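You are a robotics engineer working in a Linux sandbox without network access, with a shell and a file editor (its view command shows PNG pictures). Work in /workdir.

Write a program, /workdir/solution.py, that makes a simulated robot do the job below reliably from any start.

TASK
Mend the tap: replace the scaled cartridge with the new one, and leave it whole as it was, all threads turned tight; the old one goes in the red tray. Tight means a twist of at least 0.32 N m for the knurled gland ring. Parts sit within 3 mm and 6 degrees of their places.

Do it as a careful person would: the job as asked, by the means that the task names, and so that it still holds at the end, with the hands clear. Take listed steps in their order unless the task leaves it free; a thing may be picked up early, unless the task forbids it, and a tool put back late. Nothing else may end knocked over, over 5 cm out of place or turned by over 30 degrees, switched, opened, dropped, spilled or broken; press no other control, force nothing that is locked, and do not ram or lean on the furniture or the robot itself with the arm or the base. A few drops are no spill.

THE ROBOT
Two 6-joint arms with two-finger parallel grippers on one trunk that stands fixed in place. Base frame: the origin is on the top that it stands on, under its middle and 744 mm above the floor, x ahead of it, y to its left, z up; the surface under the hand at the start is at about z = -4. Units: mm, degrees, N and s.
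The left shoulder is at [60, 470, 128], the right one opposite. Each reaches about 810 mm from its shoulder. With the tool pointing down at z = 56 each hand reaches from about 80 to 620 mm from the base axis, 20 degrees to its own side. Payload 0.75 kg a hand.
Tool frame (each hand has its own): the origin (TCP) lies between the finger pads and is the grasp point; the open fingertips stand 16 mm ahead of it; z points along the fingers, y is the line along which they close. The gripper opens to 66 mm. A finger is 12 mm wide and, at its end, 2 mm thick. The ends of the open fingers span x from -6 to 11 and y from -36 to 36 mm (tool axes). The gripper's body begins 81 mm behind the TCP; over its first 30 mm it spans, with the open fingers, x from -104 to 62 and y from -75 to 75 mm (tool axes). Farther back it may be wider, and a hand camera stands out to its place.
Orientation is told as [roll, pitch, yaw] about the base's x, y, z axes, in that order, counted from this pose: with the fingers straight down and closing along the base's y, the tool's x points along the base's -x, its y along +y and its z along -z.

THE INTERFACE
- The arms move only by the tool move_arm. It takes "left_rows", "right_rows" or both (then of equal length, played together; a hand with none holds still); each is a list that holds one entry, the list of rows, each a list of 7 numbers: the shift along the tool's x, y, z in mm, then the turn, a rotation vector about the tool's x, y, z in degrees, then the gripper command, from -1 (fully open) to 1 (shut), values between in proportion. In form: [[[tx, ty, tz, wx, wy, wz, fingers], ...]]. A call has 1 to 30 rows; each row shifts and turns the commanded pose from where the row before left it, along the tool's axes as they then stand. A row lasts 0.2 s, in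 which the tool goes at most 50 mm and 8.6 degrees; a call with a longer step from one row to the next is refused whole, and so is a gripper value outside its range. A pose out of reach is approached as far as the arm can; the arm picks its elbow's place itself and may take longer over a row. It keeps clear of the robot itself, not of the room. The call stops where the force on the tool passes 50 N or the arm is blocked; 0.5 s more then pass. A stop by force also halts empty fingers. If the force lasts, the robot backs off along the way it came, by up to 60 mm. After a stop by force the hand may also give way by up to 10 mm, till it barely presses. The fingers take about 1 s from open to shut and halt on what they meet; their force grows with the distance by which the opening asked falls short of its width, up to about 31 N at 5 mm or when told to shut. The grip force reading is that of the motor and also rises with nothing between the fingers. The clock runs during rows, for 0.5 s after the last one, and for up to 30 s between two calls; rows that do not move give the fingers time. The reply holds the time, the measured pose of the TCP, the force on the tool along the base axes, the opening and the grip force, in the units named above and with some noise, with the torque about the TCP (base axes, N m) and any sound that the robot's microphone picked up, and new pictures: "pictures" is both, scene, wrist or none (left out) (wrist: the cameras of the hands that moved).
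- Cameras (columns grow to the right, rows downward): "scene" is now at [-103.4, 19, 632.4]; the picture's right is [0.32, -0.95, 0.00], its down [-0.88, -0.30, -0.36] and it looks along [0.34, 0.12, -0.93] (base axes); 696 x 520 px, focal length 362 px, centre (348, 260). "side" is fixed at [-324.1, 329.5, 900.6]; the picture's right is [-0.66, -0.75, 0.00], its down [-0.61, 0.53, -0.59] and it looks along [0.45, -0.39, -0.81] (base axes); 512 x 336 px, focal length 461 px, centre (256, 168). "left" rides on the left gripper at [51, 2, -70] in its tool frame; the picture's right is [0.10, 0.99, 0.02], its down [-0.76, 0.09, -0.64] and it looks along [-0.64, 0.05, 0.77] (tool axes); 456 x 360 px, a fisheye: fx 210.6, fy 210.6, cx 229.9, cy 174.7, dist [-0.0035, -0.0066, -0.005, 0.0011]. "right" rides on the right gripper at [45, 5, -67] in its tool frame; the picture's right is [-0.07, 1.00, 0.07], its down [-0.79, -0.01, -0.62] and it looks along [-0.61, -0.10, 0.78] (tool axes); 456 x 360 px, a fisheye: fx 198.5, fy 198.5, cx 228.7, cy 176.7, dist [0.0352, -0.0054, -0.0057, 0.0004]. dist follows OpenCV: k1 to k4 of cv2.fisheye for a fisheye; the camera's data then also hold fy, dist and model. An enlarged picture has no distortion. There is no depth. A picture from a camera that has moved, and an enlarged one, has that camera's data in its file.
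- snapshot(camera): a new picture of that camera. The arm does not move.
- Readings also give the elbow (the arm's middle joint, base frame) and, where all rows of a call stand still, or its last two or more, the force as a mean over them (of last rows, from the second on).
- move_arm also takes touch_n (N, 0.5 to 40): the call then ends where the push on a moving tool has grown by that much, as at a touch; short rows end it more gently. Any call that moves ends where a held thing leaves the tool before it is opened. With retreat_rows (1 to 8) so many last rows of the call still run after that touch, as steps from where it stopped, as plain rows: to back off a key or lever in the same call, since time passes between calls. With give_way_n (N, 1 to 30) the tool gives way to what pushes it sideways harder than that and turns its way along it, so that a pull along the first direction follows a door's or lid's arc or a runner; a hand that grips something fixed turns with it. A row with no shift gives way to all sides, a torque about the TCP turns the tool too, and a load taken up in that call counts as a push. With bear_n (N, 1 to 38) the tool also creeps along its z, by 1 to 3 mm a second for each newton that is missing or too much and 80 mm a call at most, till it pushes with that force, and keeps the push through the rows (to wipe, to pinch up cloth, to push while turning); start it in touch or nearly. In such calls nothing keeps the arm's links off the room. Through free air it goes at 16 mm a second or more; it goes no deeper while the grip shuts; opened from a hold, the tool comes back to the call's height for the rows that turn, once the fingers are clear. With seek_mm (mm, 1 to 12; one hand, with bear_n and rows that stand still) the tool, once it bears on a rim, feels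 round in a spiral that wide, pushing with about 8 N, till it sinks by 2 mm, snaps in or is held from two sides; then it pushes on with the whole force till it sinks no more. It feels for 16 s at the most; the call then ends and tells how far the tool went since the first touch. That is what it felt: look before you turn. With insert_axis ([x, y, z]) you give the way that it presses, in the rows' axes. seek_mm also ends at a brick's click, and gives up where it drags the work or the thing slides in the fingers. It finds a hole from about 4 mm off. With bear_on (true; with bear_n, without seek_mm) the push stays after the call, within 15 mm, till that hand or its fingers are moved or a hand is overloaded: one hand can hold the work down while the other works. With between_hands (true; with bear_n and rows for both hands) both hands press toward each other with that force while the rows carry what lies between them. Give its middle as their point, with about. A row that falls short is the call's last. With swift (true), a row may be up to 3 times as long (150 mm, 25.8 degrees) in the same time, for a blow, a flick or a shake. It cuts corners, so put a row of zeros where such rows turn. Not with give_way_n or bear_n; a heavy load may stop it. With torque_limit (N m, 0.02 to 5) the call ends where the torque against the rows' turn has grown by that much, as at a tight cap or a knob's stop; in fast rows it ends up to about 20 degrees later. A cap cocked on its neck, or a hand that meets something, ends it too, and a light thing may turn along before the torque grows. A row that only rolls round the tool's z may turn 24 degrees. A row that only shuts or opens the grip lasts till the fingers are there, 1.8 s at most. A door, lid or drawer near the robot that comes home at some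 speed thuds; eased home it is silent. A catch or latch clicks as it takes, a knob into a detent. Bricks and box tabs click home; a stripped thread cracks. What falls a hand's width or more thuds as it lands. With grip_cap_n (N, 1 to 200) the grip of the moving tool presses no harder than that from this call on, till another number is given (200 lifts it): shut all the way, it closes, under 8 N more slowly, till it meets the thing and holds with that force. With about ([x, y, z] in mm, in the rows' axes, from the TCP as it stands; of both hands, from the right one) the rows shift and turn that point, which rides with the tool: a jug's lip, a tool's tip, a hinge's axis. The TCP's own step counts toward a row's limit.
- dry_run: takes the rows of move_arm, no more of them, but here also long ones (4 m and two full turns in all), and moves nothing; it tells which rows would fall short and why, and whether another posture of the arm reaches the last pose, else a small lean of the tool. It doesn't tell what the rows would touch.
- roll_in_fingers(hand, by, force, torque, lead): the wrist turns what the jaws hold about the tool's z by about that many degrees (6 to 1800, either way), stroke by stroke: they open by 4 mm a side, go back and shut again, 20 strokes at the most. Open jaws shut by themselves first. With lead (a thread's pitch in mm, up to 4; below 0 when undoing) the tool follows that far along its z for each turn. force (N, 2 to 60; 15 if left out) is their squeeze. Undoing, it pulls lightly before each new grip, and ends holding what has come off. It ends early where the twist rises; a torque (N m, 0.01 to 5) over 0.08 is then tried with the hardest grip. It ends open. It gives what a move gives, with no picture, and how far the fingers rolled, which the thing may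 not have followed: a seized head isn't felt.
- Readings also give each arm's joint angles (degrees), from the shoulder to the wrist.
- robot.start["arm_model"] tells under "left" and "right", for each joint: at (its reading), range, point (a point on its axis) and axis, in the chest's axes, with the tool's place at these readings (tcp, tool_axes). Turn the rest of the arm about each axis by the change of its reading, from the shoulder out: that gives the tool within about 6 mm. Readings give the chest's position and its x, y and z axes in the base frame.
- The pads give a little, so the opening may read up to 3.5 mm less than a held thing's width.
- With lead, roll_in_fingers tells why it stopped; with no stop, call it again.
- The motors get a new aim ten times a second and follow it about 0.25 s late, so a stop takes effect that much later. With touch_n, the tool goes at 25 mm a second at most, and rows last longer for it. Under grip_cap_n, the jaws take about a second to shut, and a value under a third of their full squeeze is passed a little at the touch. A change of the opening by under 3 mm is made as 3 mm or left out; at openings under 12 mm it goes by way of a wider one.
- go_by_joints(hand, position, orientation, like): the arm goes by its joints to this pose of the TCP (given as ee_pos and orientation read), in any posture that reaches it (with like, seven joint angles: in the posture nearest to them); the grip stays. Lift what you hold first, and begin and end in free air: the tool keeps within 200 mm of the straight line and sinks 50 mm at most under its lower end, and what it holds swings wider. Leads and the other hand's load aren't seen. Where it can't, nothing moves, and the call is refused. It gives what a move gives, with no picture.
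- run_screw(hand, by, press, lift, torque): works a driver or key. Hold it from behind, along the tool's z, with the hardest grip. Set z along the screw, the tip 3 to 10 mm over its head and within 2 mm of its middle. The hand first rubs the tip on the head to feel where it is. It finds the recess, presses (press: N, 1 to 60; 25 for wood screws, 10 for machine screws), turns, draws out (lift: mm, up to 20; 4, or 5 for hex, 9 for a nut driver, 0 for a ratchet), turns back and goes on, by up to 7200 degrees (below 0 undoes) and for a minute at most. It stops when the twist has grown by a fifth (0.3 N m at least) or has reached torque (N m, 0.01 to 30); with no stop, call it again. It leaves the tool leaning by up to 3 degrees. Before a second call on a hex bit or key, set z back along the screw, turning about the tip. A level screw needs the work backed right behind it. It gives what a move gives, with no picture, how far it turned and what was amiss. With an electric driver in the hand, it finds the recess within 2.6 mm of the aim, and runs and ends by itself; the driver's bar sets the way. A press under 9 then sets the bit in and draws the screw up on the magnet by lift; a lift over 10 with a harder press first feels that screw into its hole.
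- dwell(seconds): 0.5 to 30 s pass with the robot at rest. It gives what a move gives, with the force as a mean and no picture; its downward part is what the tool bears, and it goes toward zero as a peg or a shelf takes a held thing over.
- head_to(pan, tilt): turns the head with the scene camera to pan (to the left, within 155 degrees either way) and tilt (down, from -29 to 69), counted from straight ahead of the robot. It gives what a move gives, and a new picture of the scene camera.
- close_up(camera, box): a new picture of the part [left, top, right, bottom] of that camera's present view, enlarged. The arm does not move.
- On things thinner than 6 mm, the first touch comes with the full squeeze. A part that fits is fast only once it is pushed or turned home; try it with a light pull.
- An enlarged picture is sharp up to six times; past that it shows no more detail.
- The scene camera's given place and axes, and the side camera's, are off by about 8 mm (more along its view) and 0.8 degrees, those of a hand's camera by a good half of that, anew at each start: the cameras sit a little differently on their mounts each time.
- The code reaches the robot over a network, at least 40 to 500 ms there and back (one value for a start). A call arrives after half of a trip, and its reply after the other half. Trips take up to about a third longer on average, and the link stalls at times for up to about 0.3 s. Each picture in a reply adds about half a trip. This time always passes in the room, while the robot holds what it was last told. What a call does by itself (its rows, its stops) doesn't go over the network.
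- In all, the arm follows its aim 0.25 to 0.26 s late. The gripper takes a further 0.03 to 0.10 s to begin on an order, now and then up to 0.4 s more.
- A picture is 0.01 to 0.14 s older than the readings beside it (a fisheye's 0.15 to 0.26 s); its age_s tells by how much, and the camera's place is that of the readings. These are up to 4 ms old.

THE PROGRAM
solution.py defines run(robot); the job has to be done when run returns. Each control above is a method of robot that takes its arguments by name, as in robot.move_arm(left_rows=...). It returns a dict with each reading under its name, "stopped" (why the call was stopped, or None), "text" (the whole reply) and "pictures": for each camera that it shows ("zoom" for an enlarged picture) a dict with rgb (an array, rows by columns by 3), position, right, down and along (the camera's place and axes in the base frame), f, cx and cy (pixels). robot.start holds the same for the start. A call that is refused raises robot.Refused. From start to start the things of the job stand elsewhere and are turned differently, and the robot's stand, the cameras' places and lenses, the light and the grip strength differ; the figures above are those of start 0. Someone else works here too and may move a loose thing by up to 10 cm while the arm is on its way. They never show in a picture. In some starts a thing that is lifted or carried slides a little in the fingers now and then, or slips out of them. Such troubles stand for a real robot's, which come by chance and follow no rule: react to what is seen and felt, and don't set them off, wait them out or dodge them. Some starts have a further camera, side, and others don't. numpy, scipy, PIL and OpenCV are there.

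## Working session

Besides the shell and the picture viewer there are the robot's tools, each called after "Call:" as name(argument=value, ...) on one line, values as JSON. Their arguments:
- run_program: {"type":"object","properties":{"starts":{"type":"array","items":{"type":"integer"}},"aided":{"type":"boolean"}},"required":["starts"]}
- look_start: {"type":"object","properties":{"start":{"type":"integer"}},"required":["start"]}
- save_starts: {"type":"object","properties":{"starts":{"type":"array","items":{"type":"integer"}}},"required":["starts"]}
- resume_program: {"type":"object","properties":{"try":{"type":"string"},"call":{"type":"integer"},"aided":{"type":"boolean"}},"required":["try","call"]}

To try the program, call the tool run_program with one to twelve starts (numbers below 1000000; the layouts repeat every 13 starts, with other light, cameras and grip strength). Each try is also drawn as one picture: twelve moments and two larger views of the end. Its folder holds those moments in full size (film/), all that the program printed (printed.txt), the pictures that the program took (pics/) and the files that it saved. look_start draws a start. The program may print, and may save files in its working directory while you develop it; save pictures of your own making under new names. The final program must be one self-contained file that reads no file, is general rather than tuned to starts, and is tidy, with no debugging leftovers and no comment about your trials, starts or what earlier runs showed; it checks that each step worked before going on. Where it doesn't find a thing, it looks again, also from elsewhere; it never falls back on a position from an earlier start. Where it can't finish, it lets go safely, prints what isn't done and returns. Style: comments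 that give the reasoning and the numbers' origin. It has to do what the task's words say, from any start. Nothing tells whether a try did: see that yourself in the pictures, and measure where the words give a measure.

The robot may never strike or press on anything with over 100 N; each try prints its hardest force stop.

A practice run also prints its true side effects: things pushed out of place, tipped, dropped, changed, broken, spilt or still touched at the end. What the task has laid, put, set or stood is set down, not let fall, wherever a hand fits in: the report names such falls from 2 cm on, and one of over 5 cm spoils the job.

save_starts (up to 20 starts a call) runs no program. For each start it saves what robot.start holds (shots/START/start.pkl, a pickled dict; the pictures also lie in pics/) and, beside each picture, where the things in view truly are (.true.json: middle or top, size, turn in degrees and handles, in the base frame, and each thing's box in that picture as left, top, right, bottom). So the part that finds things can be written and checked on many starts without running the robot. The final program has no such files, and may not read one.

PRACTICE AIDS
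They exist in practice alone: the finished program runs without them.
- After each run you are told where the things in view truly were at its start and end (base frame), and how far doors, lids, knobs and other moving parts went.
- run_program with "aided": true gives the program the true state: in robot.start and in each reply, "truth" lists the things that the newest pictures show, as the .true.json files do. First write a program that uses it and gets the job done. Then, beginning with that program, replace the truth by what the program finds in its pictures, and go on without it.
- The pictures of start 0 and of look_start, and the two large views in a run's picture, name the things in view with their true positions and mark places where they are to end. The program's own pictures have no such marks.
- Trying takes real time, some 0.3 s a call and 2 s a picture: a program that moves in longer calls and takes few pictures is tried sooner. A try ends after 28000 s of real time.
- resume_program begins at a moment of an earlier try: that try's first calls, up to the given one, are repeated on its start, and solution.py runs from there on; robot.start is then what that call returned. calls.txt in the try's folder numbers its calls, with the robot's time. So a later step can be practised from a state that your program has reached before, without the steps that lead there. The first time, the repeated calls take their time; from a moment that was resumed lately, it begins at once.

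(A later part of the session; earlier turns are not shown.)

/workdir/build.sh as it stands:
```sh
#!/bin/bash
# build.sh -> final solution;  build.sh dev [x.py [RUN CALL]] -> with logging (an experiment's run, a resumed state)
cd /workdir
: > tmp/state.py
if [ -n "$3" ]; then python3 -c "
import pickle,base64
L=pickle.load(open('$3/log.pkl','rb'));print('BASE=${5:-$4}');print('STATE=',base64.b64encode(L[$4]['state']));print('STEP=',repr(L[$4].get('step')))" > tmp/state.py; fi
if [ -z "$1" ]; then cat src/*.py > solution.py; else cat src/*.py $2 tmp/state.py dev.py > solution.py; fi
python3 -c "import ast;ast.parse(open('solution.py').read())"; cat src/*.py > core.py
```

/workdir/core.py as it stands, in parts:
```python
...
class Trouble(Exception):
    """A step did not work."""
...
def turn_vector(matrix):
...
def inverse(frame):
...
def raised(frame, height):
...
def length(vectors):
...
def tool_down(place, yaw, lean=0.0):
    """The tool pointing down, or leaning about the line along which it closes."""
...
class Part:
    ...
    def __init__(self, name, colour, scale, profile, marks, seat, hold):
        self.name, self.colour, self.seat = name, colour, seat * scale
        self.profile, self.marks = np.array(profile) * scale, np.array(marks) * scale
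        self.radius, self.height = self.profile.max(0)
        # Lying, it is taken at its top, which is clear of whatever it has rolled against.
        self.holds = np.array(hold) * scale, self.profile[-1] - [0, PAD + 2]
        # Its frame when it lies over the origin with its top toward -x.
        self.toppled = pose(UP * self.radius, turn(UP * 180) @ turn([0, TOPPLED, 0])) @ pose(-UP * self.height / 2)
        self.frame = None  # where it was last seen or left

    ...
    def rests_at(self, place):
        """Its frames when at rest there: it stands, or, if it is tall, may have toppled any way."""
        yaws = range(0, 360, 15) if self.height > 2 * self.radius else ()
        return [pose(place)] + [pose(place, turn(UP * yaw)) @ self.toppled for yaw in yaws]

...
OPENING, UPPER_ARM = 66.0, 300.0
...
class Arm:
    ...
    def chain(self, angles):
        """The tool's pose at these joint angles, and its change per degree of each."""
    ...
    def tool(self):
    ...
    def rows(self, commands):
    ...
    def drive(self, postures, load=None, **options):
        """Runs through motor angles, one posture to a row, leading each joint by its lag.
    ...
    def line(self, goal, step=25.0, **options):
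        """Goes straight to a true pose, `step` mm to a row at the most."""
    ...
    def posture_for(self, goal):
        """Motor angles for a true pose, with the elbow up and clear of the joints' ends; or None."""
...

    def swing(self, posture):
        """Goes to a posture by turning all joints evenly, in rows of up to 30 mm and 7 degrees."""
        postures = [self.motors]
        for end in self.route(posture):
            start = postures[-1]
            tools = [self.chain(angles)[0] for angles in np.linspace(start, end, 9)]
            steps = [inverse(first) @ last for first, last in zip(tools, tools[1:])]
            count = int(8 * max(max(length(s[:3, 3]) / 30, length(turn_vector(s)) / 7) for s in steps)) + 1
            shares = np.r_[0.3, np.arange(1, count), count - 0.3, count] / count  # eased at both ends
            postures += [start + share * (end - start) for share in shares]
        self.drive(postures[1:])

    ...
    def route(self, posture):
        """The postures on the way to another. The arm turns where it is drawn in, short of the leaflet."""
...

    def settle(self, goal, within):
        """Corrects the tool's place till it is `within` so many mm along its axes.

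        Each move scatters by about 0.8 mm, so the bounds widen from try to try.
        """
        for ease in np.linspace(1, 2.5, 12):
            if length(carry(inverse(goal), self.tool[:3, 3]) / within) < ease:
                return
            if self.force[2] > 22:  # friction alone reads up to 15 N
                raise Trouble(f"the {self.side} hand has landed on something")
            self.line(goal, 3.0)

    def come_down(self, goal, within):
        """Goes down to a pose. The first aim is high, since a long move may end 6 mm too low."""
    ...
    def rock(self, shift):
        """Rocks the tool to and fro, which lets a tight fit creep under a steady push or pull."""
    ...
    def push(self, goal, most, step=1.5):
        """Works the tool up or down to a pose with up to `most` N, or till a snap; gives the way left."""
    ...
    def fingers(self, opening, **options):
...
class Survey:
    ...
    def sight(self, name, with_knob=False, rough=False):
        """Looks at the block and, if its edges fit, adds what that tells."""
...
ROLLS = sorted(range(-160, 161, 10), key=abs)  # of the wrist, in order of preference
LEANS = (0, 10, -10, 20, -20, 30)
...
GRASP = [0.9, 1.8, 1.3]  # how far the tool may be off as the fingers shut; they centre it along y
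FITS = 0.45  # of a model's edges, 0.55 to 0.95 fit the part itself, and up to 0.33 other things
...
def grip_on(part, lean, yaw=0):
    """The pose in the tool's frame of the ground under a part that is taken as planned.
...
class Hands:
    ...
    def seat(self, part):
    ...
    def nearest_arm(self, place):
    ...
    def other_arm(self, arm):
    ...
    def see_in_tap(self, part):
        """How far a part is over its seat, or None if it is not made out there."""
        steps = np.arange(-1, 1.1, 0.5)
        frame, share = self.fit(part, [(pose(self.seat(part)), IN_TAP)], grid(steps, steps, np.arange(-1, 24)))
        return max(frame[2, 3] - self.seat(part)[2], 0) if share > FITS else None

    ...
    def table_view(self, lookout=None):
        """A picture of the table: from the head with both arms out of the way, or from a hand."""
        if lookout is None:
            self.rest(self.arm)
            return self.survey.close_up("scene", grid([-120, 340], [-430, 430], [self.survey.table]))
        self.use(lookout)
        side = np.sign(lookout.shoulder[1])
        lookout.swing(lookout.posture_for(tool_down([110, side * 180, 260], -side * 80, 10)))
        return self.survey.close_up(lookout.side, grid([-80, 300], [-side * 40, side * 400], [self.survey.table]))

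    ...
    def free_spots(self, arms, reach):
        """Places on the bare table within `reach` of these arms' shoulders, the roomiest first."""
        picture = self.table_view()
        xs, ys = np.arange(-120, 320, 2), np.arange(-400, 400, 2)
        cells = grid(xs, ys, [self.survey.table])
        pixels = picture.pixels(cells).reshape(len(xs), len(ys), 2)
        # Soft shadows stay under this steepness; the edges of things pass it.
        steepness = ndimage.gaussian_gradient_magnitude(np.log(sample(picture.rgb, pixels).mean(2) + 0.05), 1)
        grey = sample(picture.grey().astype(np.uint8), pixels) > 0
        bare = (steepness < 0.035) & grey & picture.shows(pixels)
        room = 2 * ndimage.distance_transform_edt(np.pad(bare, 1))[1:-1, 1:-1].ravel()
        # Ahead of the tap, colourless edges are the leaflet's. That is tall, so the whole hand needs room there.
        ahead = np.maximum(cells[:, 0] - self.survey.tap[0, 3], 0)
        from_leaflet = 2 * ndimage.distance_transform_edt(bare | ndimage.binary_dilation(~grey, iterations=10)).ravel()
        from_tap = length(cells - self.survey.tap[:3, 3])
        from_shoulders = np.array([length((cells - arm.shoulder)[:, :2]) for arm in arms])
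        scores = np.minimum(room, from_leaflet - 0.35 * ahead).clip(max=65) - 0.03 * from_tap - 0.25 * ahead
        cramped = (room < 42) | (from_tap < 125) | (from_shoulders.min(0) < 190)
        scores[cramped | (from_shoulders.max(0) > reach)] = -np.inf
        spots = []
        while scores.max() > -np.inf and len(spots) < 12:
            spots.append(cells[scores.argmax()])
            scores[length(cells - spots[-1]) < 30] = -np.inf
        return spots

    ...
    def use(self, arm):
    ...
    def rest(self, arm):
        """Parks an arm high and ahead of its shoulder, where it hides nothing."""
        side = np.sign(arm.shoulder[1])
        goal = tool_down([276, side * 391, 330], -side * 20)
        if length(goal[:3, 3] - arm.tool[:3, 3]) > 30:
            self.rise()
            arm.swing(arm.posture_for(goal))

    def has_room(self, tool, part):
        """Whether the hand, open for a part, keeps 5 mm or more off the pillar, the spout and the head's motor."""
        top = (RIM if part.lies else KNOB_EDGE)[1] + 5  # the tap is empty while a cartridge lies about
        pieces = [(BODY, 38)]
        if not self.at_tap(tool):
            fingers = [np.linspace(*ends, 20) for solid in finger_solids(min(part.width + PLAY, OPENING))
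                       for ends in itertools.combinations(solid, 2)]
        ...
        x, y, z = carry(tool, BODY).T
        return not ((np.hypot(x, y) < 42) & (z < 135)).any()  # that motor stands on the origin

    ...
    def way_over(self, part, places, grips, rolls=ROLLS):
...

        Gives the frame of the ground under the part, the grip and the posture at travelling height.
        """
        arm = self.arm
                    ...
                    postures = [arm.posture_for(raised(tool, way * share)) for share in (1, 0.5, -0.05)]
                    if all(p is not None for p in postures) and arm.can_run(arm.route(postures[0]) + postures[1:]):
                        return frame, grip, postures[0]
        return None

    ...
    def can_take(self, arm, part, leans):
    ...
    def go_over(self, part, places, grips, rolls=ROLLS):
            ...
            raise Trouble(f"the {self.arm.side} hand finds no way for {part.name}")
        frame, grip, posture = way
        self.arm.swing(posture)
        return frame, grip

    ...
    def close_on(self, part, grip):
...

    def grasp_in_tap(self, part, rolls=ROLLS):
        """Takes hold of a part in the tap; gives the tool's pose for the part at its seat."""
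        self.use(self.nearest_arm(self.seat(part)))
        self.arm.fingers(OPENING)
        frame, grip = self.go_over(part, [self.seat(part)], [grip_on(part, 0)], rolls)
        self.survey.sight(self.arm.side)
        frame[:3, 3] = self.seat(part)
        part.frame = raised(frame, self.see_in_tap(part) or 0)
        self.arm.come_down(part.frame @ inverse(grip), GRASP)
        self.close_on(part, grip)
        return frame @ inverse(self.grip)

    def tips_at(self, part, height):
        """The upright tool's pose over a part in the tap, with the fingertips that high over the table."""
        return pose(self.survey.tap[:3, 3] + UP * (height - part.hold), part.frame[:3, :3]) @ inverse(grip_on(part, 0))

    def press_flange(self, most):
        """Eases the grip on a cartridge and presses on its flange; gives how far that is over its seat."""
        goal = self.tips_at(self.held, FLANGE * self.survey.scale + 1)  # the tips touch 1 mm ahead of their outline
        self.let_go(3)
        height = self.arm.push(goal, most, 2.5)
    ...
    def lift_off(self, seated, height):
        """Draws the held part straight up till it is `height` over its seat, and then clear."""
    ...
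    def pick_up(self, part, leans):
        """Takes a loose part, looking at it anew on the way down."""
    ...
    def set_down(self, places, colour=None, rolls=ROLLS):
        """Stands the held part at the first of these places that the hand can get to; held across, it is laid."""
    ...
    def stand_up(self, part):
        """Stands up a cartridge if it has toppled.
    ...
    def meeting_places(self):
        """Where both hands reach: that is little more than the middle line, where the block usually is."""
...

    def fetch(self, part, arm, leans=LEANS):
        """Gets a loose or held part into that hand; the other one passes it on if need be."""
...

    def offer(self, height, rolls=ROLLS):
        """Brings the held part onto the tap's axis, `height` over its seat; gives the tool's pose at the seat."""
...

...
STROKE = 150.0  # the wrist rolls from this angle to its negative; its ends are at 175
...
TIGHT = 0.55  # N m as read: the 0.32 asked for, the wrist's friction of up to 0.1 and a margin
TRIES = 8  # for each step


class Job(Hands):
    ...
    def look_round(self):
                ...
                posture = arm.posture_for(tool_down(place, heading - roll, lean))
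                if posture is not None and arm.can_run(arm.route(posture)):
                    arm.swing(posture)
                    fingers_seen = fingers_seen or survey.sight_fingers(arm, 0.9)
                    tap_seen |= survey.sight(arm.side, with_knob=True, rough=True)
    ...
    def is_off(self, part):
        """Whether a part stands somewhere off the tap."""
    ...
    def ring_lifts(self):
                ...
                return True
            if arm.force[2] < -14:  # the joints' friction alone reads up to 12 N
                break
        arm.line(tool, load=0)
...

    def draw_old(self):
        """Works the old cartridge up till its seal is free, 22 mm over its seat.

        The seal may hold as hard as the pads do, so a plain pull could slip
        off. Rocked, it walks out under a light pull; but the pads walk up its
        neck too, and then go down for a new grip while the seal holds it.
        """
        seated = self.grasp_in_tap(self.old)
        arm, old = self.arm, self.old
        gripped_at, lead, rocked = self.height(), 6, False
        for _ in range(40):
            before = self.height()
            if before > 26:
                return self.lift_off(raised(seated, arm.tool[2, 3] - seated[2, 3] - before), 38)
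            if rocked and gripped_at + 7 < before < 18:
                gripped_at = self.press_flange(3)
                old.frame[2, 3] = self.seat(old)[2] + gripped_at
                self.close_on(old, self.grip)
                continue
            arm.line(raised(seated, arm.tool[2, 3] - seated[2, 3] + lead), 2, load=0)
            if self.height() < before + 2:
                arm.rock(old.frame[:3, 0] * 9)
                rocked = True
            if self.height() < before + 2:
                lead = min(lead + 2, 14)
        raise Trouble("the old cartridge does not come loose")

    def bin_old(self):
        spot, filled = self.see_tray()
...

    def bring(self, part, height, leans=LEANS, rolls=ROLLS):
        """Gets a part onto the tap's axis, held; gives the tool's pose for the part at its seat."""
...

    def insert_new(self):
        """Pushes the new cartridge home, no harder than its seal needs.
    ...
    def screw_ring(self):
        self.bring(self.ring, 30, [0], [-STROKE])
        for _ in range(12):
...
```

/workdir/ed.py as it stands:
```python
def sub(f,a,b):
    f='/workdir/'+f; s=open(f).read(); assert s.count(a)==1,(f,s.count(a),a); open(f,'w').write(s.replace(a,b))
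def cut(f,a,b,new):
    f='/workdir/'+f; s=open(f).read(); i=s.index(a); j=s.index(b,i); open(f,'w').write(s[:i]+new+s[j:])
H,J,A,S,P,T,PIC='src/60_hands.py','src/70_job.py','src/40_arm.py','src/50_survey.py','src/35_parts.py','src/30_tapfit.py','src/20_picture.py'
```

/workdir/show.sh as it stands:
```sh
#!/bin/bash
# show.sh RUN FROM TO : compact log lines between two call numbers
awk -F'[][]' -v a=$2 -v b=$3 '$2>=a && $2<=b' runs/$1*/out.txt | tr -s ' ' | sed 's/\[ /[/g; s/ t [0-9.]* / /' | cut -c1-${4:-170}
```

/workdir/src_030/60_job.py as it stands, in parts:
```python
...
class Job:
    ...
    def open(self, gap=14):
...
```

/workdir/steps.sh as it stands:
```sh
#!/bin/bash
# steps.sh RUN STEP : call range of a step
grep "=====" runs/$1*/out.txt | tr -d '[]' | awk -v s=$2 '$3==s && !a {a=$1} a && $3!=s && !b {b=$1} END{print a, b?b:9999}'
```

```bash
cd /workdir && ./steps.sh 050_start163 bin_old; ./show.sh 050_start163 165 225 130 | grep -v TRUTH
```

```text
164 577
[165] r [273.4 -390.3 335.4] [0. -0.9 19.6] F [2.5 3.6 2.3] Tz -0.01 w 60.7 0.1
[167] r [273.3 -390. 335.4] [0. -0.9 19.7] F [-0.3 1.2 -0.3] Tz -0.03 w 65.5 0.1
[169] r [132.5 -104.5 187.5] [-0.1 -0.3 78.9] F [0.2 2.5 6.8] Tz -0.02 w 65.5 0.0
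[170] fit sight_tap share 1.0 moved [0.07 -0.5 0.32] [0.27 0.2 0.05]
[171] SEE in_tap scaled share 0.3 moved [-0.24 -0.06 4.73] [0.02 0.07] centre [132.4 -107.3 107.1] tilt 0.1 ([131.0, -104.0, 100.0
[172] r [134.2 -104.5 128.1] [-0.1 0.1 78.6] F [0.5 3.4 7.8] Tz -0.02 w 65.5 0.2
[173] r [133.6 -104.9 122.6] [-0.1 0.2 78.7] F [0.9 0.2 5.9] Tz 0.02 w 65.5 0.0
[174] r [133.7 -104.6 121.6] [-0.1 0.1 78.6] F [0.7 0.1 5.7] Tz 0.0 w 18.5 33.3
[175] r [133.6 -105.1 124.1] [-0.1 0.5 78.6] F [-1. -3.6 -11.2] Tz -0.02 w 18.5 33.0
[176] r [133.4 -105.2 124.9] [-0.1 0.6 78.6] F [0.3 -0.7 -12.1] Tz 0.0 w 18.5 32.6
[177] r [132.5 -107.6 134.4] [0. -0.7 78.6] F [-4.3 -15.2 -7.3] Tz -0.05 w 18.5 33.1
[178] r [132.5 -107.7 133.7] [0. -0.8 78.6] F [1.9 10.5 4.5] Tz -0.03 w 18.5 32.9
[179] r [132.3 -107.7 133.6] [0.1 -0.8 78.6] F [-0.1 -1.6 -0.6] Tz 0.02 w 22.5 0.0
[180] r [133.2 -105.3 130.7] [0.1 -0.2 78.7] F [-3.9 -14.7 -4.1] Tz -0.02 w 22.5 0.1
[181] r [133.5 -104.1 127.9] [0.1 -0.2 78.7] F [-2.9 -8. 1. ] Tz 0.01 w 22.5 0.0
[182] r [133.2 -104.8 126.5] [0.1 -0.1 78.7] F [0.9 4.8 7.5] Tz 0.0 w 22.5 0.1
[183] r [133.4 -104.7 123.3] [0. 0. 78.7] F [0.4 3. 7.9] Tz 0.0 w 22.5 0.1
[184] r [133.3 -104.8 121.8] [0.1 -0.1 78.7] F [0. 6.3 6.7] Tz -0.01 w 22.5 0.1
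[185] r [133.3 -104.9 121.8] [0.1 -0.1 78.7] F [-0.7 -2.5 1.2] Tz 0.03 w 22.5 0.1
[186] r [133.3 -104.9 121.8] [0.1 -0.1 78.7] F [-0.4 3.2 2. ] Tz 0.02 w 22.5 0.0
[187] r [133.4 -104.9 121.8] [0.2 -0.1 78.7] F [-0.5 3. 1.1] Tz 0.01 w 18.5 32.7
[188] r [133.4 -105. 125.8] [0.2 0.3 78.7] F [-0.5 -4.5 -11.4] Tz -0.01 w 18.5 32.5
[189] r [133.2 -104.6 128.6] [-0.2 0.5 78.7] F [0.1 1. -8.7] Tz 0.03 w 18.5 32.9
[190] r [133.4 -104.7 129. ] [0.2 0.6 78.8] F [-0.8 -1. -11.1] Tz -0.01 w 18.5 33.5
[191] r [133.3 -106. 138. ] [0.4 -0.5 78.7] F [-3.5 -12.2 -7.2] Tz -0.08 w 18.5 33.0
[192] r [133.6 -105.9 138.2] [0.6 -0.5 78.8] F [-1.5 0.4 -0.6] Tz -0.01 w 18.5 33.3
[193] r [134.6 -106.1 138.1] [0.4 -0.5 78.8] F [-0.4 3.8 1.2] Tz 0.0 w 22.5 0.0
[194] r [135. -105.2 135. ] [0. 0. 78.8] F [-2.2 -14.5 -4.4] Tz 0.01 w 22.5 0.5
[195] r [134.2 -104.7 132.6] [-0.1 -0.3 78.7] F [1.5 0.5 5.3] Tz 0.0 w 22.5 0.1
[196] r [133.9 -104.9 130.8] [-0.1 -0.2 78.7] F [0.9 3. 7.9] Tz 0.04 w 22.5 0.3
[197] r [133.9 -104.9 128.8] [-0.1 -0.2 78.8] F [1.2 2.6 8.1] Tz 0.03 w 22.5 0.0
[198] r [133.6 -104.9 127.3] [-0.1 -0.2 78.8] F [0.9 2.9 7.4] Tz -0.01 w 22.5 0.1
[199] r [133.9 -104.9 126. ] [-0.1 -0.2 78.8] F [-0.2 3.5 7.4] Tz 0.0 w 22.5 0.0
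[200] r [133.9 -105.3 121.4] [-0.1 0.2 78.8] F [0.2 -0.4 4. ] Tz -0.01 w 22.5 0.0
[201] r [134.4 -105.5 121.3] [0. 0.2 78.8] F [-1.3 2.2 0.3] Tz 0.01 w 22.7 0.3
[202] r [133.5 -105.3 121.3] [0.2 0.2 78.8] F [-0.7 5.4 2. ] Tz 0.02 w 18.5 32.8
[203] r [133.3 -105.6 124.1] [-0.1 0.4 78.8] F [0.9 2.1 -6.6] Tz 0.01 w 18.5 33.2
[204] r [133.3 -105.3 125.8] [-0.1 0.6 78.9] F [-1.3 -1.2 -10. ] Tz -0.02 w 18.5 33.3
[205] r [132.7 -106.2 133.6] [0. -0.7 78.9] F [-2.5 -14. -7.7] Tz -0.01 w 18.5 33.0
[206] r [132.8 -105.9 133.8] [0. -0.8 78.9] F [1.8 8.4 4.7] Tz -0.03 w 18.5 33.2
[207] r [132.6 -105.8 133.8] [0.1 -0.8 78.8] F [-1.4 -2.3 0. ] Tz 0.01 w 22.5 0.0
[208] r [132.9 -105.6 131.4] [0. -0.3 78.8] F [-3.5 -13.8 -2.9] Tz -0.04 w 22.5 0.5
[209] r [133.2 -105.4 130.4] [0. -0.2 78.8] F [-1.8 -6.2 2.2] Tz -0.03 w 22.5 0.1
[210] r [133.6 -104.6 128.1] [0. -0.1 78.8] F [-1.4 1.4 7.5] Tz -0.03 w 22.5 0.1
[211] r [133.2 -105.1 125.8] [0. -0.1 78.8] F [0.1 4.1 8.1] Tz -0.07 w 22.5 0.5
[212] r [133.3 -105. 123.2] [0. -0.1 78.8] F [0. 2.6 8. ] Tz 0.0 w 22.5 0.1
[213] r [133.5 -104.5 121. ] [0. -0.1 78.8] F [-0.4 2.6 6.7] Tz -0.06 w 22.5 0.1
[214] r [134.6 -105.2 120.9] [0.1 -0.1 78.9] F [0.8 5.4 3.7] Tz -0.01 w 22.5 0.0
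[215] r [133.9 -104.5 120.8] [0.2 -0.2 78.9] F [0.6 7.1 5.1] Tz 0.0 w 18.5 32.7
[216] r [133.3 -104.8 122.9] [0.2 0.2 78.9] F [-0.2 0.7 -11.4] Tz 0.01 w 18.5 33.1
[217] r [133.3 -104.8 124.6] [0.2 0.3 78.9] F [0.1 -1.5 -11.9] Tz 0.0 w 18.5 33.0
[218] r [132.8 -106.1 132.3] [-0.3 -0.7 79.1] F [-2. -11.4 -8.5] Tz 0.02 w 18.5 32.9
[219] r [132.8 -106. 132.4] [-0.3 -0.7 79.1] F [0.3 4.1 3.5] Tz 0.04 w 18.5 33.1
[220] r [132.6 -105.9 132.4] [-0.2 -0.7 79. ] F [-0.6 -2.3 -0.5] Tz 0.02 w 22.5 0.0
[221] r [134. -105.7 129.5] [0.2 -0.1 78.6] F [-4. -14.4 -4. ] Tz 0.0 w 22.5 0.2
[222] r [134.7 -104. 129.1] [-0.1 -0.5 78.6] F [2.9 2.4 7.6] Tz 0.01 w 22.5 0.1
[223] r [134. -105.9 125.1] [0. 0.1 78.9] F [0.5 2.3 6.1] Tz 0.0 w 22.5 0.1
[224] r [134.1 -105.2 122.5] [0. -0.2 78.9] F [1.3 1.1 6.3] Tz 0.02 w 22.5 0.0
[225] r [134.2 -105.6 119.5] [0. 0.2 78.8] F [-1.5 -8. -0.1] Tz 0.04 w 22.5 0.0
```

```bash
cd /workdir && cat > draw.py <<'E'
import glob,re,sys,numpy as np
for f in sorted(sum((glob.glob(f'runs/{g}*/out.txt') for g in sys.argv[1:]),[])):
    on=False; out=[]; z0=None; held=None; n=0
    for l in open(f):
        if 'SEE in_tap scaled' in l and z0 is None: on=True; out.append('sh'+l.split('share')[1].split()[0]); continue
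        if not on: continue
        if 'SEE' in l:
            out.append('| slid '+re.search(r'moved \[(.*?)\]',l).group(1).split()[2]); break
        if 'TROUBLE' in l: out.append('TROUBLE'); break
        m=re.match(r'\[(\d+)\]\s+[rl] t ([\d.]+) \[(.*?)\] \[(.*?)\] F \[(.*?)\] Tz (\S+) w (\S+) (\S+)',l)
        if not m: continue
        t=float(m.group(2)); z=float(m.group(3).split()[2]); F=float(m.group(5).split()[2]); h=float(m.group(8))>20
        if z0 is None:
            if not h: continue
            z0=z; held=True; tl=t; continue
        if h and not held: out.append('REGRIP %.0f'%(z-z0))
        elif h and z-z0<27 and F<-2: out.append('%.0f/%.0f'%(z-z0,-F))
        held=h
    if z0: print(f[5:17].replace('start',''),' '.join(out)[:230])
E
python3 draw.py 043 048 050
```

```text
043_140 sh0.62 3/11 4/10 13/8 13/4 REGRIP -2 2/10 3/11 14/6 15/6 REGRIP 9 13/10 16/10 16/10 24/5 26/7 | slid 1.16
043_141 sh0.67 3/15 6/14 7/16 15/15 15/5 REGRIP 9 13/10 15/14 18/9 19/10 | slid 2.16
043_142 sh0.67 0/18 4/25 5/21 6/27 8/25 9/19 REGRIP 7 7/27 10/25 10/17 11/18 13/26 26/7 | slid 0.71
043_143 sh0.45 2/14 10/10 10/3 REGRIP 6 9/10 11/13 13/14 14/9 25/6 26/7 | slid 0.75
043_145 sh0.47 2/17 3/14 9/16 REGRIP 3 5/17 10/16 11/17 17/6 23/4 24/6 26/4 26/4 27/5 | slid 1.68
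043_146 sh0.67 2/8 5/9 7/10 15/7 REGRIP -5 -3/7 6/7 REGRIP -6 -3/6 -0/5 1/9 9/7 REGRIP -6 -3/8 -2/6 8/7 REGRIP -5 -3/6 -1/9 -0/8 9/8 REGRIP -5 -3/8 -1/10 2/8 REGRIP -6 -3/8 0/9 2/2 9/7 REGRIP -4 -1/8 2/5 3/6 13/6 15/7 18/4 20/5 21/6 | sli
043_147 sh0.56 2/15 3/11 10/11 REGRIP 3 5/14 9/14 10/17 19/6 24/5 25/6 | slid 2.68
043_148 sh0.51 0/22 1/20 2/18 3/22 3/26 5/24 5/21 7/26 REGRIP 3 4/22 7/24 7/27 10/23 REGRIP 9 10/24 17/10 REGRIP 13 15/19 23/9 26/9 26/8 | slid 0.69
043_149 sh0.51 1/21 5/18 5/15 6/10 8/21 13/16 REGRIP 6 8/23 11/17 12/17 24/4 | slid 2.73
043_150 sh0.69 1/21 6/18 6/16 8/15 REGRIP 2 5/22 8/22 10/21 21/7 27/7 | slid 1.4
048_144 sh0.46 1/11 8/13 REGRIP 2 3/16 11/13 REGRIP 6 6/12 14/10 REGRIP 8 9/15 18/9 22/6 25/9 | slid -0.14
048_150 sh0.67 1/21 6/20 6/19 8/18 REGRIP 5 5/18 11/20 11/15 12/14 REGRIP 11 13/22 25/8 26/5 | slid 1.02
048_151 sh0.6 1/14 10/8 REGRIP 8 11/11 12/11 24/4 | slid 2.4
048_152 sh0.71 4/10 5/10 14/6 REGRIP 2 6/9 7/11 16/8 REGRIP 1 5/11 9/11 REGRIP 1 5/11 8/10 REGRIP 2 6/10 8/9 10/11 18/7 REGRIP 0 3/10 5/12 14/6 REGRIP 3 7/10 10/10 REGRIP 0 3/11 6/12 7/12 16/8 REGRIP 14 19/9 23/5 25/10 | slid 1.24
048_153 sh0.57 2/19 3/20 8/16 8/6 REGRIP 2 5/19 6/20 12/16 12/4 REGRIP 11 15/15 18/9 20/8 22/10 | slid 2.41
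048_154 sh0.61 1/20 4/19 6/19 7/16 REGRIP 5 6/17 7/15 9/19 11/21 19/12 27/6 | slid 2.23
048_155 sh0.47 0/20 2/26 2/23 3/21 5/26 8/24 REGRIP 6 7/26 10/24 11/25 13/20 13/4 REGRIP 12 15/18 16/18 | slid 2.04
048_156 sh0.58 2/13 2/13 13/11 REGRIP 10 16/10 18/13 20/6 22/9 | slid 2.79
048_157 sh0.55 TROUBLE
048_158 sh0.55 2/15 7/13 8/14 9/11 REGRIP -0 3/14 4/15 10/13 REGRIP 8 11/14 14/12 16/12 REGRIP 4 8/14 8/16 14/13 REGRIP 4 6/15 12/12 REGRIP 11 14/14 16/12 18/10 26/5 | slid 0.78
048_159 sh0.56 4/9 7/9 9/7 18/8 23/6 | slid -3.18
048_160 sh0.64 4/13 6/13 6/10 17/9 20/9 21/11 | slid -3.24
050_144 sh0.51 1/17 7/12 REGRIP 3 6/15 8/15 8/10 18/9 REGRIP 12 16/14 18/13 21/11 23/9 | slid 0.89
050_152 sh0.72 3/12 5/12 6/12 14/8 REGRIP 6 10/12 12/12 21/6 | slid -0.02
050_155 sh0.52 1/24 3/23 4/25 5/24 6/25 7/24 9/25 9/3 REGRIP 7 7/26 10/23 12/25 15/22 15/3 REGRIP 13 15/26 16/19 | slid 1.97
050_157 sh0.57 1/23 3/19 4/14 6/18 6/23 10/20 10/2 REGRIP 6 7/23 9/18 11/21 15/16 15/2 REGRIP 12 14/19 20/15 25/9 | slid 0.17
050_159 sh0.55 5/9 9/6 10/10 20/8 24/7 | slid 1.65
050_161 sh0.56 3/13 5/8 7/11 16/10 REGRIP 12 14/10 18/8 20/8 | slid 3.18
050_162 sh0.51 0/14 7/13 REGRIP 0 2/16 7/13 7/11 6/10 9/14 REGRIP 4 6/18 15/10 21/4 23/6 25/7 25/9 26/9 26/8 | slid 0.83
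050_163 sh0.3 2/11 3/12 13/7 REGRIP 0 4/11 7/9 7/11 16/7 REGRIP -0 2/7 4/10 12/8 REGRIP -1 1/11 3/12 11/8 REGRIP -2 0/11 1/10 8/8 REGRIP -2 2/10 5/8 6/9 13/9 REGRIP -1 1/10 4/6 4/12 11/8 REGRIP -1 1/11 8/8 REGRIP -2 0/10 2/11 2/10 11/9 RE
050_164 sh0.46 2/20 6/16 7/17 9/16 9/6 REGRIP 4 6/18 10/18 13/14 13/6 REGRIP 12 15/15 19/8 22/9 22/8 | slid 2.91
050_165 sh0.62 2/14 4/14 13/12 13/7 REGRIP 6 9/10 13/12 15/11 REGRIP 11 14/13 16/13 17/12 26/8 | slid -0.53
050_166 sh0.66 2/15 6/21 7/25 11/22 11/6 REGRIP 9 10/18 15/20 16/22 21/16 | slid 0.3
050_167 sh0.66 0/17 5/17 5/14 6/12 8/18 REGRIP 6 8/20 10/21 12/22 22/6 | slid 1.54
```

```bash
cd /workdir && grep -h "SEE in_tap" runs/0{33,36,43,48,50}*/out.txt | tr -d '[]' | awk '{printf "%s %s %s\n",$4,$6,$10}' | sort -k1,1 -k3,3n | awk '{a[$1]=a[$1]" "$3"("$2")"}END{for(k in a)print k,a[k]"\n"}' | sed 's/\(\.[0-9]\)[0-9](/\1(/g; s/(0\./(/g'; grep -n "FLANGE" src/*.py; grep -A8 "SEE in_tap scaled" runs/043_start146/out.txt | tr -s ' ' | cut -c1-150 | head -12
```

```text
new  -3.8(31) -3.2(39) -1.2(34) 0.7(35)

ring  -0.3(15) 0.2(13) 0.3(15) 0.3(81) 0.4(75) 0.5(73) 0.5(81) 0.6(73) 0.6(76) 0.6(69) 0.6(77) 0.6(76) 0.7(76) 0.8(78) 0.8(67) 0.9(73) 0.9(75) 0.9(74) 0.9(78) 1.0(71) 1.0(73) 1.0(81) 1.0(77) 1.0(77) 1.0(74) 1.1(76) 1.1(79) 1.2(73) 1.2(76) 1.2(76) 1.2(74) 1.2(74) 1.2(76) 1.2(79) 1.3(77) 1.3(78) 1.4(73) 1.4(75) 1.4(78) 1.4(75) 1.4(79) 1.5(73) 1.6(71) 1.7(76) 1.7(78) 1.7(76) 1.8(15) 1.8(83) 1.8(72) 1.8(81) 1.9(73) 1.9(72) 1.9(77) 2.0(72) 2.0(75) 2.2(76) 2.4(75) 2.5(79) 2.5(7) 2.7(77) 2.8(67) 2.8(79) 2.9(76) 3.(78) 5.7(79) 5.8(81) 6.5(19) 7.2(73) 7.4(18) 7.4(13) 7.4(18) 7.5(19) 7.8(77) 8.0(8) 13.7(17)

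scaled  -1.5(23) -1.4(25) -1.0(25) -0.9(46) -0.8(57) -0.7(64) -0.7(22) -0.6(46) -0.6(56) -0.3(51) -0.3(56) -0.2(62) -0.1(57) 0.0(52) 0.0(62) 0.0(71) 0.1(56) 0.2(67) 0.2(49) 0.3(51) 0.3(68) 0.3(66) 0.4(67) 0.5(53) 0.5(55) 0.5(64) 0.8(56) 0.8(55) 0.9(47) 0.9(69) 1.0(67) 1.1(52) 1.1(61) 1.1(45) 1.2(58) 1.2(58) 1.2(58) 1.3(61) 1.3(49) 1.6(44) 1.6(59) 1.7(61) 1.7(69) 1.7(58) 1.7(56) 1.9(55) 1.9(72) 2.0(56) 2.0(62) 2.0(6) 2.1(57) 2.1(64) 2.2(67) 2.2(62) 2.3(67) 2.3(66) 2.8(56) 2.9(47) 3.3(51) 3.3(57) 3.5(46) 4.0(51) 4.7(3) 5.0(34) 8.9(3) 9.8(33) 10.5(39) 10.8(3)

knob  0.1(77) 0.1(79) 0.2(8) 0.2(82) 0.3(79) 0.3(81) 0.4(82) 0.4(79) 0.4(82) 0.4(77) 0.4(85) 0.4(81) 0.5(78) 0.5(82) 0.5(83) 0.5(8) 0.5(8) 0.5(8) 0.6(81) 0.6(84) 0.6(81) 0.6(79) 0.6(82) 0.6(82) 0.6(82) 0.6(68) 0.6(81) 0.6(8) 0.6(79) 0.6(85) 0.7(82) 0.7(77) 0.7(7) 0.7(79) 0.7(81) 0.7(78) 0.8(81) 0.8(77) 0.8(8) 0.8(82) 0.8(83) 0.8(78) 0.8(84) 0.8(85) 0.8(8) 0.8(82) 0.8(84) 0.9(81) 0.9(78) 0.9(78) 0.9(82) 0.9(79) 0.9(83) 1.(77) 1.0(83) 1.0(83) 1.0(86) 1.0(81) 1.1(83) 1.2(71)

src/30_tapfit.py:10:FLANGE = 100.0  # the height of a seated cartridge's flange
src/60_hands.py:343:        goal = self.tips_at(self.held, FLANGE * self.survey.scale + 1)  # the tips touch 1 mm ahead of their outline
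[166] SEE in_tap scaled share 0.67 moved [-0.36 -0.55 2.2 ] [0.02 0. ] centre [115.7 -38.3 103.1] tilt 0.0 ([119.0, -39.0, 101.0], 0)
[167] r t 323.6 [114. -35.4 129.1] [-0.1 0.3 82.7] F [-0.3 3.1 6.6] Tz -0.02 w 66.0 0.1
[168] r t 325.1 [114.5 -35. 124.6] [-0.1 -0.2 82.7] F [0.4 4.4 6.1] Tz -0.05 w 66.0 0.1
[169] r t 326.5 [116.1 -34.9 124.6] [-0.1 -0.2 82.7] F [-0.7 -3.8 1.6] Tz -0.05 w 66.0 0.1
[170] r t 328.7 [116.1 -35. 124.6] [-0. -0.2 82.7] F [-1.3 -1.3 3.5] Tz 0.02 w 17.8 33.4
[171] r t 330.7 [115.9 -35.6 126.9] [ 0. 0.2 82.6] F [-1.2 -8.4 -8.3] Tz 0.02 w 17.8 33.2
[172] r t 332.7 [116. -35.3 129.6] [ 0.1 0.3 82.6] F [-2. -7.2 -9.3] Tz -0.01 w 17.8 32.8
[173] r t 334.7 [115.9 -35.4 131.5] [ 0.1 0.4 82.6] F [ -0.3 -6.5 -10.1] Tz 0.01 w 17.8 32.9
[174] r t 337.7 [115.9 -37. 139.3] [ 0.2 -0.3 82.6] F [ -1.7 -16.9 -6.7] Tz 0.03 w 17.6 33.1
```

```bash
cd /workdir && ./show.sh 050_start165 300 324 150; python3 - <<'E'
import pickle
L=pickle.load(open(f'/workdir/runs/050_start165/log.pkl','rb'))
print(L[321]['r']['text'][:400]); print(L[320]['r'].get('left_joint angles'))
E
grep -n "PAD\b" src/10_base.py src/30_tapfit.py
```

```text
[300] l [91.5 112.9 112.3] [-0.1 -0.3 -83.9] F [-0.3 -1.5 0. ] Tz 0.0 w 39.6 0.1
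[301] l [90.8 112.6 181.1] [-0.1 -0.3 -83.8] F [-0.4 0.3 -10.3] Tz -0.01 w 39.6 0.0
[301] TRUTH scaled:[243, 370, 30] y77 t0 blue:[-13, 196, 7] y-124 t0 knurled:[-43, 112, 3] y-12 t0 new:[93, 119, 94] y-17 t0
[301] ===== screw_ring
[302] l [273.2 392.3 334.7] [0.1 -1.3 -19.7] F [6.4 -3.7 4.4] Tz -0.01 w 39.6 0.1
[304] SEE loose ring share 0.35 moved [-5.62 -3.53 -2.59] [-0.11 0.11] centre [-43.6 108.5 5.1] tilt 0.2 ([-43.0, 112.0, 3.0], 0)
[305] SEE loose ring share 0.46 moved [-1.06 -1.16 -2.46] [-0.11 0.18] centre [-43.3 108.9 2.7] tilt 0.2 ([-43.0, 112.0, 3.0], 0)
[307] l [273.3 392.8 334.7] [0.1 -1.3 -19.6] F [4.3 -1.4 1.4] Tz 0.06 w 65.7 0.0
[309] l [-45. 110. 182.6] [0.1 0. -156.1] F [-0.1 -2.2 6.5] Tz 0.03 w 65.7 0.0
[310] l [-42.1 108. 95.2] [0.1 -0.1 -155.7] F [-2.3 -3.2 6.7] Tz 0.01 w 65.7 0.1
[311] SEE loose ring share 0.74 moved [-1.74 -3.77 -0.38] [0.04 -0.24] centre [-43.3 113. 4.8] tilt 0.2 ([-43.0, 112.0, 3.0], 0)
[312] l [-43.6 111.5 47.8] [0. 0.1 -155.9] F [-0.7 -3.7 5.9] Tz 0.07 w 65.7 0.1
[313] SEE loose ring share 0.83 moved [-0.69 0.39 -1.23] [0.22 0.07] centre [-42.5 113. 3.9] tilt 0.2 ([-43.0, 112.0, 3.0], 0)
[314] l [-43.6 112.4 20.6] [-0. -0.1 -156.5] F [-1.4 -3. 6.4] Tz -0.02 w 65.7 0.1
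[315] l [-41.8 113.1 14.2] [-0. 0.1 -156. ] F [-1. -0.2 5.9] Tz -0.02 w 65.7 0.1
[316] SEE loose ring share 0.9 moved [-0.07 0.4 -1.25] [0.02 -0.14] centre [-42.2 112.6 3.9] tilt 0.1 ([-43.0, 112.0, 3.0], 0)
[317] l [-41.7 112.8 14.1] [0.2 -0. -155.9] F [-0.7 -0.1 6.3] Tz 0.03 w 43.9 33.0
[318] l [-41.9 113.8 20.8] [-0.5 0.5 -155.9] F [0.4 0.8 -10. ] Tz 0.04 w 43.9 32.2
[319] SEE held ring share 0.92 moved [-0.2 0.09 -1.06] [-0. -0.] centre [-42.1 113.7 10.8] tilt 0.6 ([-42.0, 113.0, 10.0], 1)
[320] l [-42.1 113.6 179.7] [-0.9 0.9 -155.9] F [-0.1 0.6 -10.5] Tz 0.0 w 43.9 32.6
[321] TROUBLE the left hand finds no way for the gland ring ['screw_ring', 'bring', 'offer', 'go_over']
[321] TRUTH scaled:[243, 370, 30] y77 t0 blue:[-13, 196, 7] y-124 t0 knurled:[-42, 113, 169] y-12 t1 new:[93, 119, 94] y-17 t0
[321] ===== screw_ring
[322] TROUBLE the left hand finds no way for the gland ring ['screw_ring', 'bring', 'offer', 'go_over']
[322] TRUTH scaled:[243, 370, 30] y77 t0 blue:[-13, 196, 7] y-124 t0 knurled:[-42, 113, 169] y-12 t1 new:[93, 119, 94] y-17 t0
[322] ===== screw_ring
[323] TROUBLE the left hand finds no way for the gland ring ['screw_ring', 'bring', 'offer', 'go_over']
[323] TRUTH scaled:[243, 370, 30] y77 t0 blue:[-13, 196, 7] y-124 t0 knurled:[-42, 113, 169] y-12 t1 new:[93, 119, 94] y-17 t0
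[323] ===== screw_ring
[324] TROUBLE the left hand finds no way for the gland ring ['screw_ring', 'bring', 'offer', 'go_over']
[324] TRUTH scaled:[243, 370, 30] y77 t0 blue:[-13, 196, 7] y-124 t0 knurled:[-42, 113, 169] y-12 t1 new:[93, 119, 94] y-17 t0
[324] ===== screw_ring
left hand would fall short: row 1, 2, 3, 4, 5, 6, 7 (row 1: the arm would meet the robot's body; short by 15.0 mm and 21.0 degrees; another posture of the arm reaches the last pose)
[105.9, 4.5, 0.0, 94.8, -3.3, 84.5, -52.2]
src/30_tapfit.py:93:TIP, PAD = 16.5, 5.0  # how far the tips are ahead of the TCP, and of where the pads bear
```

```bash
cd /workdir && python3 - <<'E'
from ed import *
cut(A,'    def swing','    def settle','''    def swing(self, route):
        """Goes from posture to posture by turning all joints evenly, in rows of up to 30 mm and 7 degrees."""
        postures = [self.motors]
        for end in route:
            start = postures[-1]
            tools = [self.chain(angles)[0] for angles in np.linspace(start, end, 9)]
            steps = [inverse(first) @ last for first, last in zip(tools, tools[1:])]
            count = int(8 * max(max(length(s[:3, 3]) / 30, length(turn_vector(s)) / 7) for s in steps)) + 1
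            shares = np.r_[0.3, np.arange(1, count), count - 0.3, count] / count  # eased at both ends
            postures += [start + share * (end - start) for share in shares]
        self.drive(postures[1:])

    def can_run(self, postures):
        """Asks the robot whether it would keep clear of itself on the way through these postures."""
        tools = [self.chain(angles)[0] for last, posture in zip([self.motors, *postures], postures)
                 for angles in np.linspace(last, posture, int(abs(posture - last).max() / 40) + 2)[1:]]
        return "fall short" not in self.robot.dry_run(**self.rows(tools))["text"]

    def routes(self, posture):
        """Lists of postures that lead to another one.

        The arm turns where it is drawn in, short of the leaflet. The wrist
        rolls on the way, or, to get past the head's mast, afterwards or first.
        """
        now = self.motors
        for first, last in ((now, posture), (now, np.r_[posture[:5], now[5]]), (np.r_[now[:5], posture[5]], posture)):
            inner, outer = sorted([first, last],
                                  key=lambda angles: length(self.chain(angles)[0][:2, 3] - self.shoulder[:2]))
            corner = np.r_[outer[0], inner[1:]] if abs(outer[0] - inner[0]) > 30 else first
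            stops = [now, first, corner, last, posture]
            yield [stop for before, stop in zip(stops, stops[1:]) if stop is not before]

    def clear_route(self, posture, *onward):
        return next((route for route in self.routes(posture) if self.can_run([*route, *onward])), None)

    def go_to(self, goal):
        """Swings to a pose in the open. The robot's check cuts corners, so its no is not final."""
        posture = self.posture_for(goal)
        self.swing(self.clear_route(posture) or next(self.routes(posture)))

''')
sub(H,'lookout.swing(lookout.posture_for(tool_down([110, side * 180, 260], -side * 80, 10)))','lookout.go_to(tool_down([110, side * 180, 260], -side * 80, 10))')
sub(H,'arm.swing(arm.posture_for(goal))','arm.go_to(goal)')
sub(H,'''                    if all(p is not None for p in postures) and arm.can_run(arm.route(postures[0]) + postures[1:]):
                        return frame, grip, postures[0]
''','''                    route = all(posture is not None for posture in postures) and arm.clear_route(*postures)
                    if route:
                        return frame, grip, route
''')
sub(H,'the grip and the posture at travelling height','the grip and the route to travelling height over it')
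sub(H,'''        frame, grip, posture = way
        self.arm.swing(posture)''','''        frame, grip, route = way
        self.arm.swing(route)''')
sub(J,'''                if posture is not None and arm.can_run(arm.route(posture)):
                    arm.swing(posture)
''','''                route = posture is not None and arm.clear_route(posture)
                if route:
                    arm.swing(route)
''')
sub(H,'(np.hypot(x, y) < 42) & (z < 135)','(np.hypot(x, y) < 35) & (z < 135)')
sub(H,'''        scores = np.minimum(room, from_leaflet - 0.35 * ahead).clip(max=65) - 0.03 * from_tap - 0.25 * ahead
''','''        leeway = np.min([room, from_leaflet - 0.35 * ahead, length(cells) - 85], axis=0)
        scores = np.minimum(leeway, 65) - 0.03 * from_tap - 0.25 * ahead
''')
sub(H,"        # Ahead of the tap, colourless edges are the leaflet's. That is tall, so the whole hand needs room there.\n",
"""        # Beside tall things the whole hand needs room: the head's mast on the
        # origin, and the leaflet, whose edges are the colourless ones ahead of the tap.
""")
cut(H,'    def grasp_in_tap','    def tips_at','''    def grasp_in_tap(self, part, rolls=ROLLS):
        """Takes hold of a part in the tap; gives the tool's pose for the part at its seat."""
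        arm = self.nearest_arm(self.seat(part))
        self.use(arm)
        arm.fingers(OPENING)
        frame, grip = self.go_over(part, [self.seat(part)], [grip_on(part, 0)], rolls)
        self.survey.sight(arm.side)
        frame[:3, 3] = self.seat(part)
        if part.is_cartridge:  # little of it shows, so the fingertips feel for its flange
            arm.fingers(part.width + 8)
            arm.come_down(raised(frame, 25) @ inverse(grip), [1.5, 1.5, 7])
            height = arm.push(raised(frame, -1) @ inverse(grip), 6, 2.5)
        else:
            height = self.see_in_tap(part)
        part.frame = raised(frame, max(height, 0))
        arm.come_down(part.frame @ inverse(grip), GRASP)
        self.close_on(part, grip)
        return frame @ inverse(self.grip)

''')
sub(H,'''        """How far a part is over its seat, or None if it is not made out there."""''','''        """How far a part is over its seat; 0 if it is not made out, for the fingers to try."""''')
sub(H,'return max(frame[2, 3] - self.seat(part)[2], 0) if share > FITS else None','return frame[2, 3] - self.seat(part)[2] if share > FITS else 0')
sub(P,'''        self.radius, self.height = self.profile.max(0)
''','''        self.radius, self.height = self.profile.max(0)
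        self.is_cartridge = self.height > 2 * self.radius
''')
sub(P,'''it stands, or, if it is tall, may have toppled any way."""
        yaws = range(0, 360, 15) if self.height > 2 * self.radius else ()''','''it stands, or, if it is a cartridge, may have toppled any way."""
        yaws = range(0, 360, 15) if self.is_cartridge else ()''')
cut(H,'    def fetch','    def offer','''    def fetch(self, part, arm):
        """Gets a loose or held part into that hand; the other one passes it on if need be."""
        if not self.held:
            if not self.can_take(arm, part, LEANS):
                self.stand_up(part)
                self.use(self.other_arm(arm))
            self.pick_up(part, LEANS)
        if self.arm is not arm:
            self.set_down(self.meeting_places())
            self.use(arm)
            self.pick_up(part, LEANS)

''')
cut(J,'    def bring','    def insert_new','''    def bring(self, part, height, rolls=ROLLS):
        """Gets a part onto the tap's axis, held; gives the tool's pose for the part at its seat."""
        if not (self.held or self.is_off(part)):
            return self.grasp_in_tap(part, rolls)
        self.stand_up(part)
        self.fetch(part, self.nearest_arm(self.seat(part)))
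        if part is self.ring and length(self.grip[:2, 2]) > 0.14:  # 8 degrees aslant, the wrist cannot turn it
            self.set_down(self.free_spots([self.arm], 400))
            self.pick_up(part, [0])
        return self.offer(height, rolls)

''')
sub(J,'self.bring(self.ring, 30, [0], [-STROKE])','self.bring(self.ring, 30, [-STROKE])')
cut(J,'    def draw_old','    def bin_old','''    def draw_old(self):
        """Works the old cartridge up till its seal is free, 22 mm over its seat.

        The seal may hold as hard as the pads do, so a plain pull could slip
        off. Rocked, it walks out; but under a hard pull the pads walk up its
        neck too, and then go down for a new grip while the seal holds it.
        """
        seated = self.grasp_in_tap(self.old)
        arm, old = self.arm, self.old
        gripped_at, lead, strained = self.height(), 6, False
        for _ in range(40):
            before = self.height()
            if before > 26:
                return self.lift_off(raised(seated, arm.tool[2, 3] - seated[2, 3] - before), 38)
            if strained and gripped_at + 7 < before < 18:
                gripped_at, strained = self.press_flange(3), False
                old.frame[2, 3] = self.seat(old)[2] + gripped_at
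                self.close_on(old, self.grip)
                continue
            arm.line(raised(seated, arm.tool[2, 3] - seated[2, 3] + lead), 2, load=0)
            strained |= arm.force[2] < -FRICTION - 6
            if self.height() < before + 2:
                arm.rock(old.frame[:3, 0] * 9)
            if self.height() < before + 2:
                lead = min(lead + 2, 14)
        raise Trouble("the old cartridge does not come loose")

''')
sub(J,'''            if arm.force[2] < -14:  # the joints' friction alone reads up to 12 N
''','''            if arm.force[2] < -FRICTION - 2:
''')
sub(J,'TRIES = 8  # for each step\n',"FRICTION = 12.0  # N that the joints' friction may add to the reading as the hand rises\nTRIES = 8  # for each step\n")
E
grep -n "\.route(\|swing(" src/*.py; ./build.sh dev
```

```text
src/40_arm.py:142:    def swing(self, route):
src/40_arm.py:180:        self.swing(self.clear_route(posture) or next(self.routes(posture)))
src/60_hands.py:310:        self.arm.swing(route)
src/70_job.py:31:                    arm.swing(route)
```

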